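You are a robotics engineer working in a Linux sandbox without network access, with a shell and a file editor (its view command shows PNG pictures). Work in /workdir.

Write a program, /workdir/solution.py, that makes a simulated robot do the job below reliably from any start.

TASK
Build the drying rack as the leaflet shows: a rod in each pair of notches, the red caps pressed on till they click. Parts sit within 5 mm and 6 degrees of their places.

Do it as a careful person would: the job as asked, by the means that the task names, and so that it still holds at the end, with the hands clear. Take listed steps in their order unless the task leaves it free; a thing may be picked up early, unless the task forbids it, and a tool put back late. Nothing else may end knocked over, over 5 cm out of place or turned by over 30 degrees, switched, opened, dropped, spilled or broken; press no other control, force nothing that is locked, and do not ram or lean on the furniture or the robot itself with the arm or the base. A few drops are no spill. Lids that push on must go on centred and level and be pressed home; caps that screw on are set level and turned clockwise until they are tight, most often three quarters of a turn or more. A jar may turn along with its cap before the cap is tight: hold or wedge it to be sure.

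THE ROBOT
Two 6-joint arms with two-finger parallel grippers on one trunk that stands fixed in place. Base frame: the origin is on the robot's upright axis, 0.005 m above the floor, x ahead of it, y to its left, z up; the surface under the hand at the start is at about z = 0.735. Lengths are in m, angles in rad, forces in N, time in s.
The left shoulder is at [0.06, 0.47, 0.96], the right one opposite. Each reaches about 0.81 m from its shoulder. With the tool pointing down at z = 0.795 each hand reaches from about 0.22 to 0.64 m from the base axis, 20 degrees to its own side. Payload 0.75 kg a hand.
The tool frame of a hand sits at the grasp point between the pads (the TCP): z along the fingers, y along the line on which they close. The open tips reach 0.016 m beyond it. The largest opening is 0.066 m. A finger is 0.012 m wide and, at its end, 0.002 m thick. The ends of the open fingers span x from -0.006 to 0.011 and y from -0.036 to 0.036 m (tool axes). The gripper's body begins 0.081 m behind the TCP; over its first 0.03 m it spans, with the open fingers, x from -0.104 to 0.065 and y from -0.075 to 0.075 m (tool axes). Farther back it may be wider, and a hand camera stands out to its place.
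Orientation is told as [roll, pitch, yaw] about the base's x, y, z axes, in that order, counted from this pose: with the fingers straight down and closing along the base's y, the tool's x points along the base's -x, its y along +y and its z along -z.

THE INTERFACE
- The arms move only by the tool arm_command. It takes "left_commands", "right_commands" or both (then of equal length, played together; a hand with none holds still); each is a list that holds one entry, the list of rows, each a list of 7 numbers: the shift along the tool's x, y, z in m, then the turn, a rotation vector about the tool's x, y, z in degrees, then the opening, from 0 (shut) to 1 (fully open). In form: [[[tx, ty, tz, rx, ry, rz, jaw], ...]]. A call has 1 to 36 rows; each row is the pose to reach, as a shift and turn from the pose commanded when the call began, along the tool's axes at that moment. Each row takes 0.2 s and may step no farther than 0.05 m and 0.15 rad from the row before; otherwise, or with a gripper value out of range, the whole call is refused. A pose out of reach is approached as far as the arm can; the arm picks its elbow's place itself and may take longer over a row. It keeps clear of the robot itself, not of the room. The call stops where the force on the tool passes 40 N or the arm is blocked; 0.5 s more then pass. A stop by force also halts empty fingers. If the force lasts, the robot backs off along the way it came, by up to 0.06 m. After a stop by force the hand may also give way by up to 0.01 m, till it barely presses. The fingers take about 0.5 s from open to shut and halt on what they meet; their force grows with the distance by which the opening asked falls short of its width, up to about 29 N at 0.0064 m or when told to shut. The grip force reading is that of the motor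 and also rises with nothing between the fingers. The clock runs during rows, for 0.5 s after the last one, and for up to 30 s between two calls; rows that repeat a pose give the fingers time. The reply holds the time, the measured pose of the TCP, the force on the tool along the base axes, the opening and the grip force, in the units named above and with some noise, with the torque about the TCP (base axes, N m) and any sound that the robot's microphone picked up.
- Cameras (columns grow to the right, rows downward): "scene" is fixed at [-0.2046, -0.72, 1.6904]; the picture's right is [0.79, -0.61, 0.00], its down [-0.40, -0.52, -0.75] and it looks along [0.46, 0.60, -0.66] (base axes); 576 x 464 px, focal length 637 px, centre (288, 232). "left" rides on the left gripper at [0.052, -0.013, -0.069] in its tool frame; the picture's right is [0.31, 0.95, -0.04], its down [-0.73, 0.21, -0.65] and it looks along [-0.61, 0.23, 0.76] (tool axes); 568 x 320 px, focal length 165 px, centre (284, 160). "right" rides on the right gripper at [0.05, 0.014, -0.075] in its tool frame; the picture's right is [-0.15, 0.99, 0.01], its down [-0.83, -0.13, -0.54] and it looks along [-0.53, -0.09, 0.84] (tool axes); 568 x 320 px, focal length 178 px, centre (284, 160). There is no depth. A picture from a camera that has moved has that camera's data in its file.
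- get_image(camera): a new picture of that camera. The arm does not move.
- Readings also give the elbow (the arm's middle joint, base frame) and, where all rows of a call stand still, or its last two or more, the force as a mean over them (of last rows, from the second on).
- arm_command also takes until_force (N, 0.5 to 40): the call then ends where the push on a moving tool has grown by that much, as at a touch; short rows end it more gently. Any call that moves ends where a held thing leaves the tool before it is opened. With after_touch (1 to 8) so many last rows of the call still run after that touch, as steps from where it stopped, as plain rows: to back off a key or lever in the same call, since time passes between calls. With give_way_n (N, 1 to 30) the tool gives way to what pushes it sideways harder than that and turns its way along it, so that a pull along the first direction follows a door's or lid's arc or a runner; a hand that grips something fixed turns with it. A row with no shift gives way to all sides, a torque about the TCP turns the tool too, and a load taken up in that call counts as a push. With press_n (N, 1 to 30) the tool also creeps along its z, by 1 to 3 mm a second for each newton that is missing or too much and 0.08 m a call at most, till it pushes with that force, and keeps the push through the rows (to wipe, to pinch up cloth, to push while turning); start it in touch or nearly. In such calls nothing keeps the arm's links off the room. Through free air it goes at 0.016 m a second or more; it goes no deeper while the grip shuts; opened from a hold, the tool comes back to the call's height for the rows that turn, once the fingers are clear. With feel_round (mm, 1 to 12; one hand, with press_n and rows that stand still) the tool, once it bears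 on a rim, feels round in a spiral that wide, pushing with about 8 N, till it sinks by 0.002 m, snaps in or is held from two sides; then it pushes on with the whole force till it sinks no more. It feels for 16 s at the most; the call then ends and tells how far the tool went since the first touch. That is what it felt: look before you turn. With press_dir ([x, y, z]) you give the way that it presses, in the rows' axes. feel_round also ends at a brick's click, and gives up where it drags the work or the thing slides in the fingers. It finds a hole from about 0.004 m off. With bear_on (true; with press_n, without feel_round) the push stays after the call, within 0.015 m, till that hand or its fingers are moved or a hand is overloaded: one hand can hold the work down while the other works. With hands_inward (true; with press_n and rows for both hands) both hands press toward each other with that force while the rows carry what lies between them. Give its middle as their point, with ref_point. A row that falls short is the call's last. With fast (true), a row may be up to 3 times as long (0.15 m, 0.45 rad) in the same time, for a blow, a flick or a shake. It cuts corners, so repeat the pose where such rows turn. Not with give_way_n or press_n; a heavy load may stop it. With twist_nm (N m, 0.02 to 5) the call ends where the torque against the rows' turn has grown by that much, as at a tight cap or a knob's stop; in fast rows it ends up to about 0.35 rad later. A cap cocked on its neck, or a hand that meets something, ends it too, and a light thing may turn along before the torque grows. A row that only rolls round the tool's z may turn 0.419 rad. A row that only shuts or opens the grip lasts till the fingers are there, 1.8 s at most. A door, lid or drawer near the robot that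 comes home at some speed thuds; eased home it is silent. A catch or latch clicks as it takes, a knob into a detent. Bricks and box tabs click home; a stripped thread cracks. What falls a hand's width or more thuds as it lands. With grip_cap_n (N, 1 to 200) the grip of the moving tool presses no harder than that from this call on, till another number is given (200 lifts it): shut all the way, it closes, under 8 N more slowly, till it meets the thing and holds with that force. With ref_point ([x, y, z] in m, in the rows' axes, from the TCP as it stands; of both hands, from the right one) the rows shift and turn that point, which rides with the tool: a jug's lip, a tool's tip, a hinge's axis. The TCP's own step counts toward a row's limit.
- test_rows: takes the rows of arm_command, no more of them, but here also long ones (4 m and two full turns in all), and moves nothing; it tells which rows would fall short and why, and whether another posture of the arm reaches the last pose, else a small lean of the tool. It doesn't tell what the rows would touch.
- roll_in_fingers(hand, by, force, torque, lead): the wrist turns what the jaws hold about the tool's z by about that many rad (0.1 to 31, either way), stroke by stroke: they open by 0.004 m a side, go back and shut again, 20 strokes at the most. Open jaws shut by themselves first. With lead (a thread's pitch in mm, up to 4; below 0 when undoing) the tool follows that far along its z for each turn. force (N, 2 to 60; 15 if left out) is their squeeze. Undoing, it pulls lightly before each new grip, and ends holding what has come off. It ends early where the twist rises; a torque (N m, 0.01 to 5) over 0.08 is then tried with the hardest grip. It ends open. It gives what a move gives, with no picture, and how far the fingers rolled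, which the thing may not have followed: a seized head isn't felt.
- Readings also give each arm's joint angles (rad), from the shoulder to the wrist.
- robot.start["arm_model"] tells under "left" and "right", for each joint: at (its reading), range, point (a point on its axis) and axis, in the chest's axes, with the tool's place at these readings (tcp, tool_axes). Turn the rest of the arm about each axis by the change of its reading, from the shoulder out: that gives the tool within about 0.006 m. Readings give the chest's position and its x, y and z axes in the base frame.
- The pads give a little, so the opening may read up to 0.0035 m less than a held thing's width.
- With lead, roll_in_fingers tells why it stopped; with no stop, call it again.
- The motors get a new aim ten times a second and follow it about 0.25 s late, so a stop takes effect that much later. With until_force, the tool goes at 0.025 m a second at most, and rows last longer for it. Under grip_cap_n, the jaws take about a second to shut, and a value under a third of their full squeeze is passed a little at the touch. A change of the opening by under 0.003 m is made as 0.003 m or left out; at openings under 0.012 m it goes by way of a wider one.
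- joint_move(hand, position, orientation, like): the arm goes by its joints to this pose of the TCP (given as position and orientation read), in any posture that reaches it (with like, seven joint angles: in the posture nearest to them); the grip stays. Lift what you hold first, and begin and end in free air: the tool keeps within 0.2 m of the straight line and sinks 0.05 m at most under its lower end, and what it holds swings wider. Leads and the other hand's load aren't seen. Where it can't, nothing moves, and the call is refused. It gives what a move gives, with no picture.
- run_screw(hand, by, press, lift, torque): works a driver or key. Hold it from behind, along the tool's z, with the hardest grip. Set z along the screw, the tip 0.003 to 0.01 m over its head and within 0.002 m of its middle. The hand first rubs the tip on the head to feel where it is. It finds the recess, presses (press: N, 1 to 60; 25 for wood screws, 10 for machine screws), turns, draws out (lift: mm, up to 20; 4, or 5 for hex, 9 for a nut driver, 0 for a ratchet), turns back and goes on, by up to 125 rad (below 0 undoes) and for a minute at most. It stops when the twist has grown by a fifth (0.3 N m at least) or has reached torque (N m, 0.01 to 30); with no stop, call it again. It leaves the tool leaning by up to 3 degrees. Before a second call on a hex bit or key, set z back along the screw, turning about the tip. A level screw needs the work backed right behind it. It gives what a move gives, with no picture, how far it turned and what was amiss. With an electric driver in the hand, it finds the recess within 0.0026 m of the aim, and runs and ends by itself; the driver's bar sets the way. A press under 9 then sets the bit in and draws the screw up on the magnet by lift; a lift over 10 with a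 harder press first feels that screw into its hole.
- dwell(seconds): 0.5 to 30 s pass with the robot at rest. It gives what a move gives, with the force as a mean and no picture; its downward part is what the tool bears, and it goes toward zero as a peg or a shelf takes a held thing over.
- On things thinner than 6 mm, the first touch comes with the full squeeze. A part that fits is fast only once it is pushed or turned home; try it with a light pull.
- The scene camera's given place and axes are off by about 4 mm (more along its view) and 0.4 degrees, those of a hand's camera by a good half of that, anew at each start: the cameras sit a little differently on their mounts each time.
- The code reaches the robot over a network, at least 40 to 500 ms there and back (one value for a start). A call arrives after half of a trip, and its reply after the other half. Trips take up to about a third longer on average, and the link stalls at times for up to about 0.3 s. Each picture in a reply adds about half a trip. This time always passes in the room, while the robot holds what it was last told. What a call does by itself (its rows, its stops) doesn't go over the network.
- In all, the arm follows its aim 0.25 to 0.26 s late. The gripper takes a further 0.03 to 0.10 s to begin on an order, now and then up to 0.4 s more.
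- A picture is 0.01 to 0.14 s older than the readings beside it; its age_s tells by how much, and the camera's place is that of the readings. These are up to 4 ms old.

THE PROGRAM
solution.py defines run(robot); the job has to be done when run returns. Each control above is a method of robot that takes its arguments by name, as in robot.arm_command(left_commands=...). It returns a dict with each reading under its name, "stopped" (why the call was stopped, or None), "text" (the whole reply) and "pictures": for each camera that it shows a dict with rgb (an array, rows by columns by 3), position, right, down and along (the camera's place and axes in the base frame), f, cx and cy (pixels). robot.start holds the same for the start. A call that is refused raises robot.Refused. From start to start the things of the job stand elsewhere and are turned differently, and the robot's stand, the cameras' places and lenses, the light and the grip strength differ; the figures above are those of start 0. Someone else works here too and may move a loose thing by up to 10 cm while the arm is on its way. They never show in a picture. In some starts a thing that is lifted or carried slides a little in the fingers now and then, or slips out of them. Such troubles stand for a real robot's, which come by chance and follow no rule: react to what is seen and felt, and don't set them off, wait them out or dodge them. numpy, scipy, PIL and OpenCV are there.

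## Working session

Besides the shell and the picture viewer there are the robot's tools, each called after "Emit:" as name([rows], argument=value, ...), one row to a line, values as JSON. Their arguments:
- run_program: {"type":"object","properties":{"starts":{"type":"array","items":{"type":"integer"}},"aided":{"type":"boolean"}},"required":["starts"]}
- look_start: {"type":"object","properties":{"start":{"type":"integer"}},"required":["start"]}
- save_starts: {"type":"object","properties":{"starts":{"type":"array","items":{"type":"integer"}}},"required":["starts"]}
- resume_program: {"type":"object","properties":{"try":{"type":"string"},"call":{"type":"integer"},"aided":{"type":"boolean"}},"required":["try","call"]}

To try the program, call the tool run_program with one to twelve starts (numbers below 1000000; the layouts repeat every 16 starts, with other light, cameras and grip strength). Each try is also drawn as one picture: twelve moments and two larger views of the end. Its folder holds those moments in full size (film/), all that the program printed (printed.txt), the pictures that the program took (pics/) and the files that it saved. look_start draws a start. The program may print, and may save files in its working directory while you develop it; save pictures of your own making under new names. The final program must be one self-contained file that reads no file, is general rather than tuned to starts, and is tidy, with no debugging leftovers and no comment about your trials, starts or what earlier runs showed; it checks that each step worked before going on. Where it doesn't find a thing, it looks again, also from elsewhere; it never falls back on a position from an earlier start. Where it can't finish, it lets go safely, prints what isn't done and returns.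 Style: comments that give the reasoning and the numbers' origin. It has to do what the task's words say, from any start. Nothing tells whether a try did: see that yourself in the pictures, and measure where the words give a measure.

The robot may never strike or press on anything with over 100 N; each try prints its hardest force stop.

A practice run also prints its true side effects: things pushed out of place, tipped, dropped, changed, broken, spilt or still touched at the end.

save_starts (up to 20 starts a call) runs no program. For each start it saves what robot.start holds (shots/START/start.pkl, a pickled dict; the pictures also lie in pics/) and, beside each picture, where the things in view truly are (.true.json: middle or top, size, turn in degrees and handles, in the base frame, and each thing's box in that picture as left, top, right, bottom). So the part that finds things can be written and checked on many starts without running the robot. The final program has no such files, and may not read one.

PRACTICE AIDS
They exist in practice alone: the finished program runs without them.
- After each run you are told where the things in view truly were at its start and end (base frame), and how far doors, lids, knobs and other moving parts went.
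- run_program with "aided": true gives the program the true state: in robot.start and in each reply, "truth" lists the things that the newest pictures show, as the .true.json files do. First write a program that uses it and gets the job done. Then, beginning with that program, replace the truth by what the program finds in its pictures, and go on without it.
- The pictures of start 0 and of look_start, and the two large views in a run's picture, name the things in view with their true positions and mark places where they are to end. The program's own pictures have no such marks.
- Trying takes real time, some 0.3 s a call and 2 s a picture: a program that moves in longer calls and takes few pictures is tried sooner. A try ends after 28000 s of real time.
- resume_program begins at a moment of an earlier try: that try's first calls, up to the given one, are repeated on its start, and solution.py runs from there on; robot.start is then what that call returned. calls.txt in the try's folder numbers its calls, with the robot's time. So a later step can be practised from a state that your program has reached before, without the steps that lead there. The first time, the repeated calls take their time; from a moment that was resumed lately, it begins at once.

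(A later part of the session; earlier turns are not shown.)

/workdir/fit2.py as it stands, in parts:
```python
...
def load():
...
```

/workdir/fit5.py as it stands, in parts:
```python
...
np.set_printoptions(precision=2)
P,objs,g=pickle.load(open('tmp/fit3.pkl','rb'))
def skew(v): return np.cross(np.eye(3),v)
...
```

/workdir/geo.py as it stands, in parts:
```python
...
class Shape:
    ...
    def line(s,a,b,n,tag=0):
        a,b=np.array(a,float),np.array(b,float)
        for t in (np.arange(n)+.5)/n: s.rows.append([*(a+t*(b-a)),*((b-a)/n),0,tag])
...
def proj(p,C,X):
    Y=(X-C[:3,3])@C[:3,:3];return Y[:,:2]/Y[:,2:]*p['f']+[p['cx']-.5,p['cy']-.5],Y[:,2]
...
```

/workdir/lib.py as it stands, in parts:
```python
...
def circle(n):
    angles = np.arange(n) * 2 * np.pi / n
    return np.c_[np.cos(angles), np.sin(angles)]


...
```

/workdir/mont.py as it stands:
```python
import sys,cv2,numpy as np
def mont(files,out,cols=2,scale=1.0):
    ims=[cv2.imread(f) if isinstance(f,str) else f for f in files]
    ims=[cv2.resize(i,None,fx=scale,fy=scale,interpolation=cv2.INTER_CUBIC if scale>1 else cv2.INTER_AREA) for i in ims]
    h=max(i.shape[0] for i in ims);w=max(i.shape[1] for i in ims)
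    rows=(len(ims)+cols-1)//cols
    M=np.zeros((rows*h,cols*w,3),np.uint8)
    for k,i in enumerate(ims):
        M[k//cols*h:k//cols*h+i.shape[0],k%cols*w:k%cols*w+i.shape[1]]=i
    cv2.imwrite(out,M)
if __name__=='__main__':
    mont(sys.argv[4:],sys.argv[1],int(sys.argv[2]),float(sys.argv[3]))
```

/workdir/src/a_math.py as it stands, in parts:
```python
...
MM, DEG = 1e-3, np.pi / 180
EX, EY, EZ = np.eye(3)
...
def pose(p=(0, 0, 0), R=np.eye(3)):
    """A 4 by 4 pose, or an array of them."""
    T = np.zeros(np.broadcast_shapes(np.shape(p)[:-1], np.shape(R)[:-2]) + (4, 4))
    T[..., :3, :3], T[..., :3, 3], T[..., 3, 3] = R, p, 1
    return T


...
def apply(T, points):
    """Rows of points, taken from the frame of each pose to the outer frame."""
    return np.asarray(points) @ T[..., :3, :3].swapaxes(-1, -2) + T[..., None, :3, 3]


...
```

View /workdir/tmp/a.png

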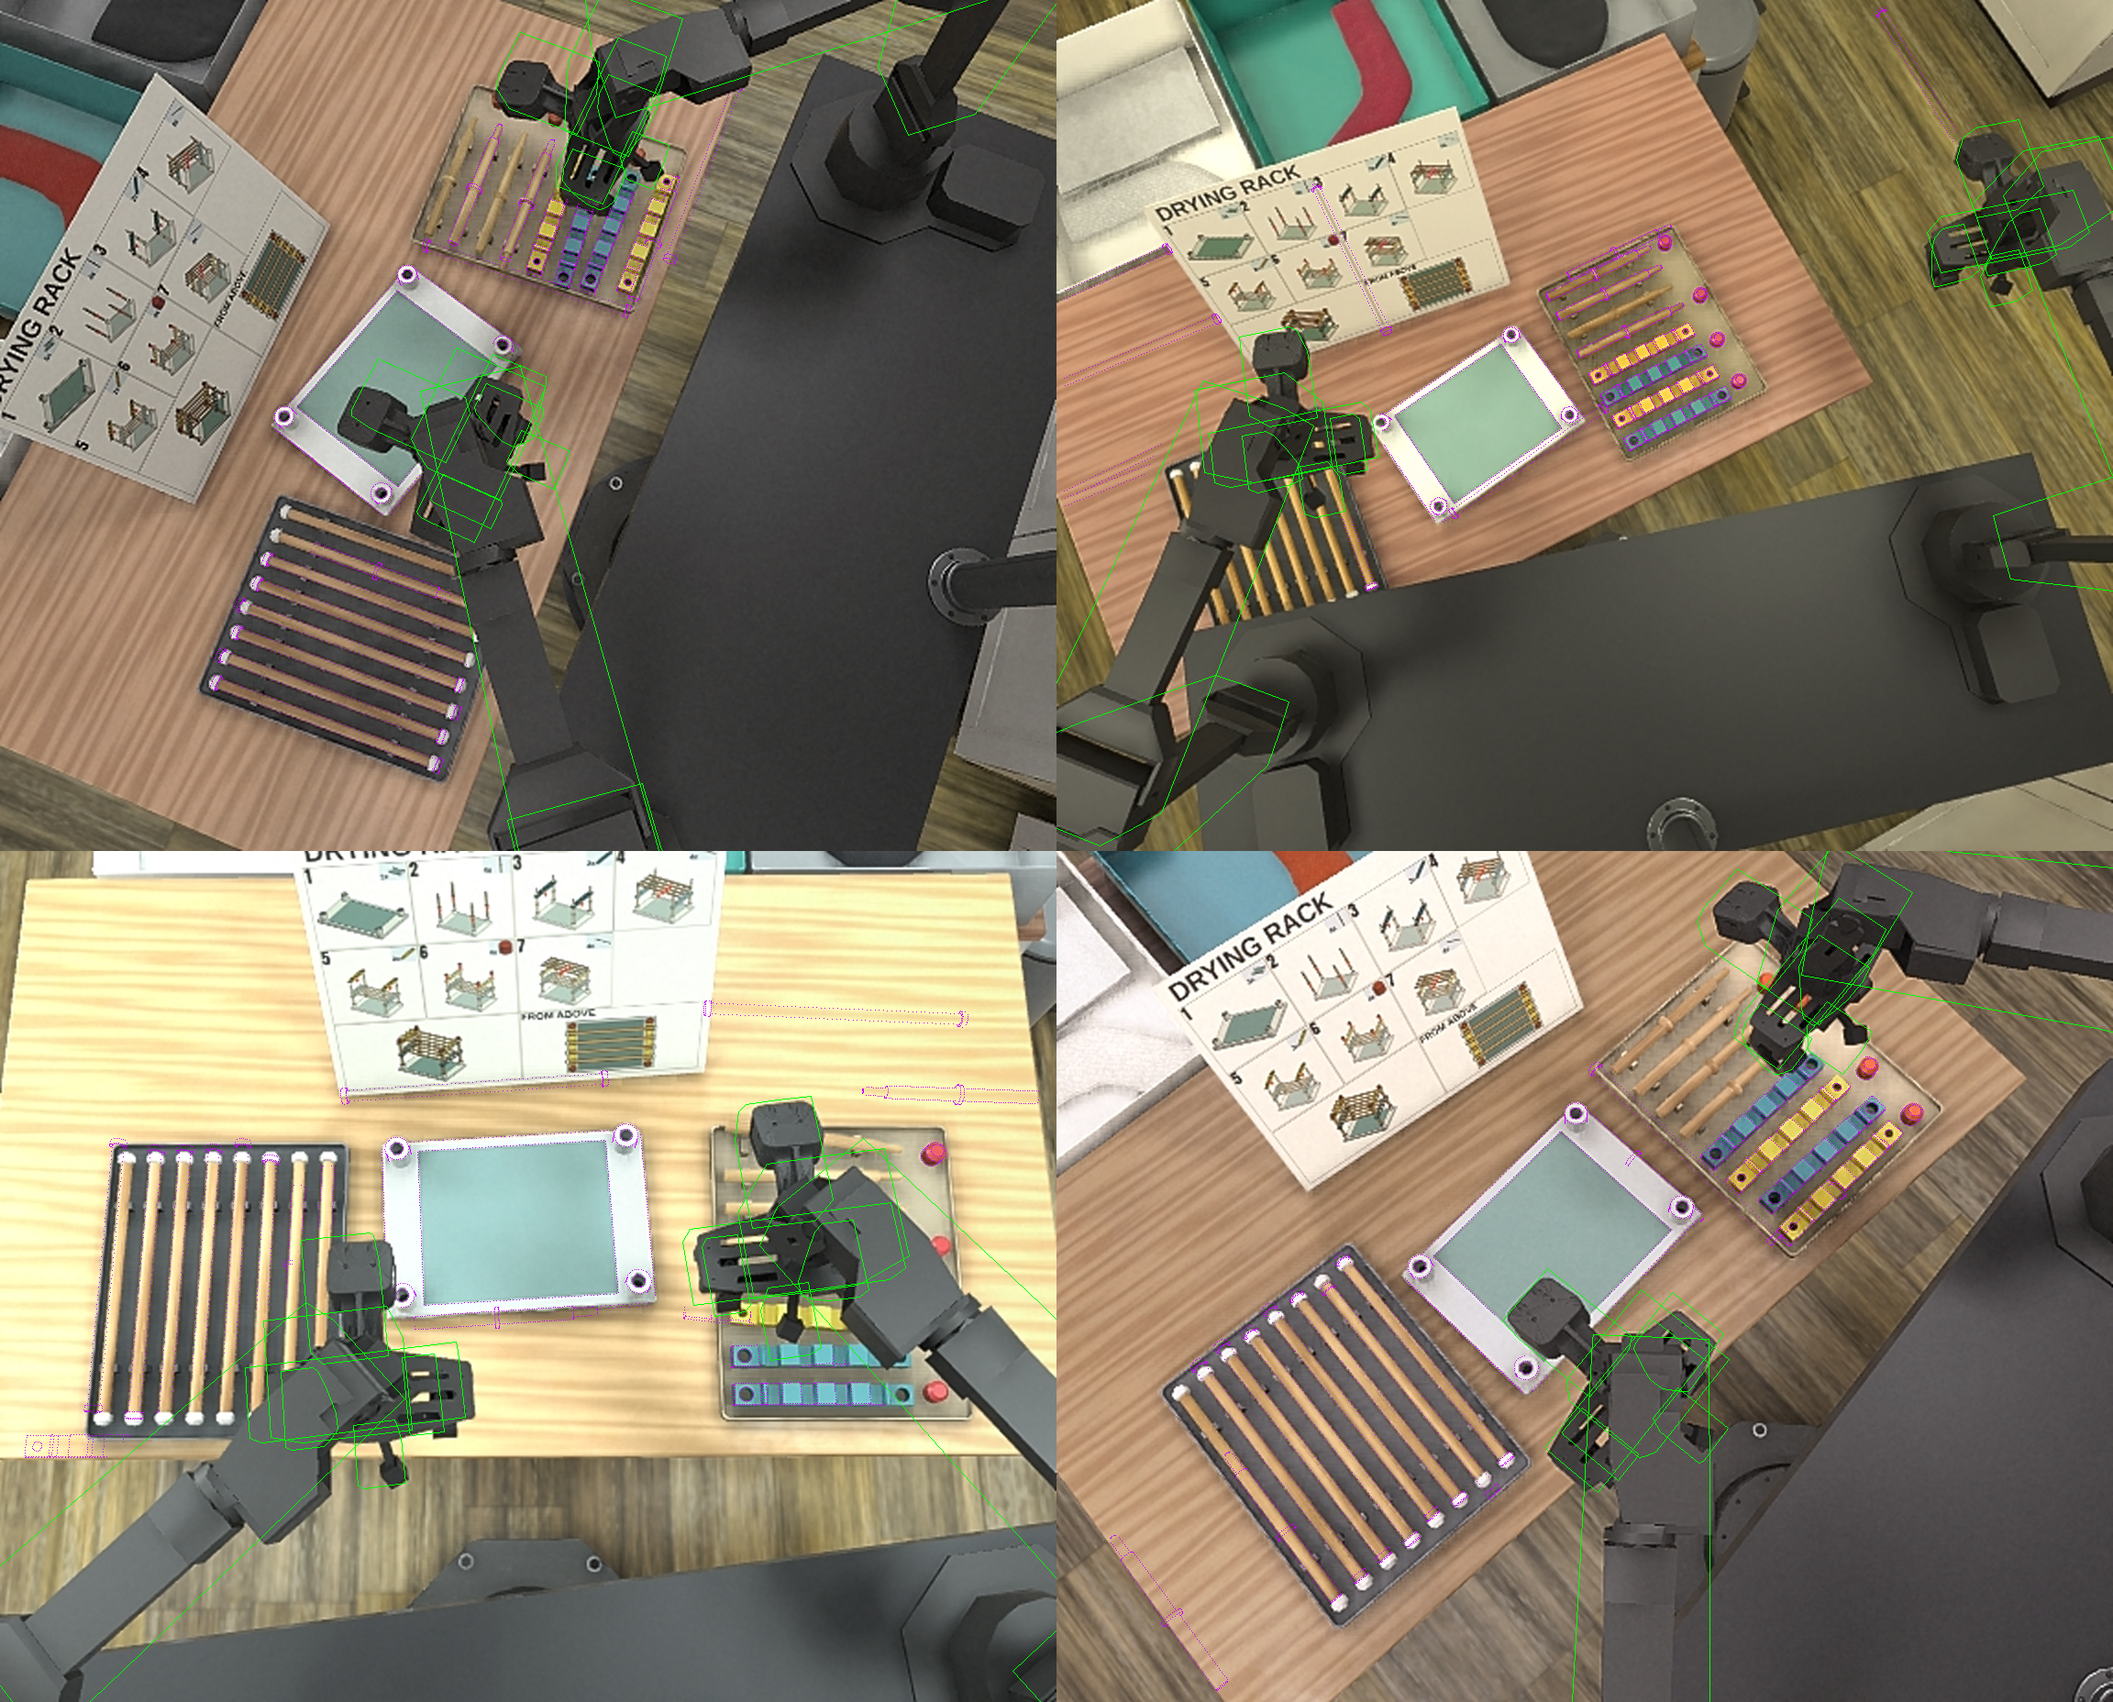

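```bash
cd /workdir && export OMP_NUM_THREADS=1 && cat > t_top.py <<'E'
from geo import *
import pickle
from mont import mont
P,objs,g=pickle.load(open('tmp/fit3.pkl','rb'))
k=1.06
print([(p['id'],p['cam']) for p in P])
def top(p,T,z,ext,step=.5):
    y,x=np.meshgrid(np.arange(ext[2],ext[3],step),np.arange(ext[0],ext[1],step))
    W=apply(T,np.stack([x,y,0*x],-1).reshape(-1,3)*k*MM);W[:,2]=.748+z*MM*k
    uv=proj(p,p['C'],W)[0].reshape(x.shape+(2,)).astype(np.float32)
    im=cv2.remap(p['rgb'],uv[...,0],uv[...,1],cv2.INTER_CUBIC)[...,::-1].copy()
    for v in range(-400,400,20):
        i=int((v-ext[0])/step);j=int((v-ext[2])/step)
        cv2.line(im,(0,i),(8,i),(255,0,255));cv2.putText(im,str(v),(10,i+4),0,.35,(255,0,255))
        cv2.line(im,(j,0),(j,8),(255,0,255));cv2.putText(im,str(v),(j-10,20),0,.35,(255,0,255))
        for w in range(-400,400,20): cv2.circle(im,(int((w-ext[2])/step),i),1,(255,0,255))
    return im
post=[T for n,T in objs if n=='post'][0];a=post[:3,2];T=pose(post[:3,3],np.c_[np.cross(a,EZ),a,EZ])
rod=[T for n,T in objs if n=='rod'][0];a=rod[:3,2];T2=pose(rod[:3,3],np.c_[np.cross(a,EZ),a,EZ])
D={p['id']:p for p in P}
ims=[top(D[i],T,14,(-330,50,-40,270)) for i in(75,69)]+[top(P[0],T,14,(-330,50,-40,270))]
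ims+=[top(D[i],T2,14,(-60,280,-175,175)) for i in(104,98)]+[top(P[0],T2,14,(-60,280,-175,175))]
mont(ims,'tmp/a.png',3)
E
python t_top.py
```

```text
[(2, 'scene'), (5, 'right'), (7, 'right'), (9, 'right'), (11, 'right'), (13, 'right'), (18, 'right'), (20, 'right'), (22, 'right'), (24, 'right'), (26, 'right'), (28, 'right'), (30, 'right'), (34, 'right'), (36, 'right'), (38, 'right'), (40, 'right'), (42, 'right'), (44, 'right'), (46, 'right'), (48, 'right'), (50, 'right'), (52, 'right'), (55, 'right'), (57, 'right'), (59, 'right'), (62, 'right'), (65, 'right'), (67, 'right'), (69, 'right'), (71, 'right'), (73, 'right'), (75, 'right'), (80, 'left'), (82, 'left'), (84, 'left'), (89, 'left'), (91, 'left'), (93, 'left'), (95, 'left'), (98, 'left'), (100, 'left'), (102, 'left'), (104, 'left'), (106, 'left'), (139, 'right'), (141, 'right'), (1, 'right'), (3, 'right'), (5, 'right'), (7, 'right'), (9, 'right'), (11, 'left'), (13, 'left'), (16, 'left')]
```

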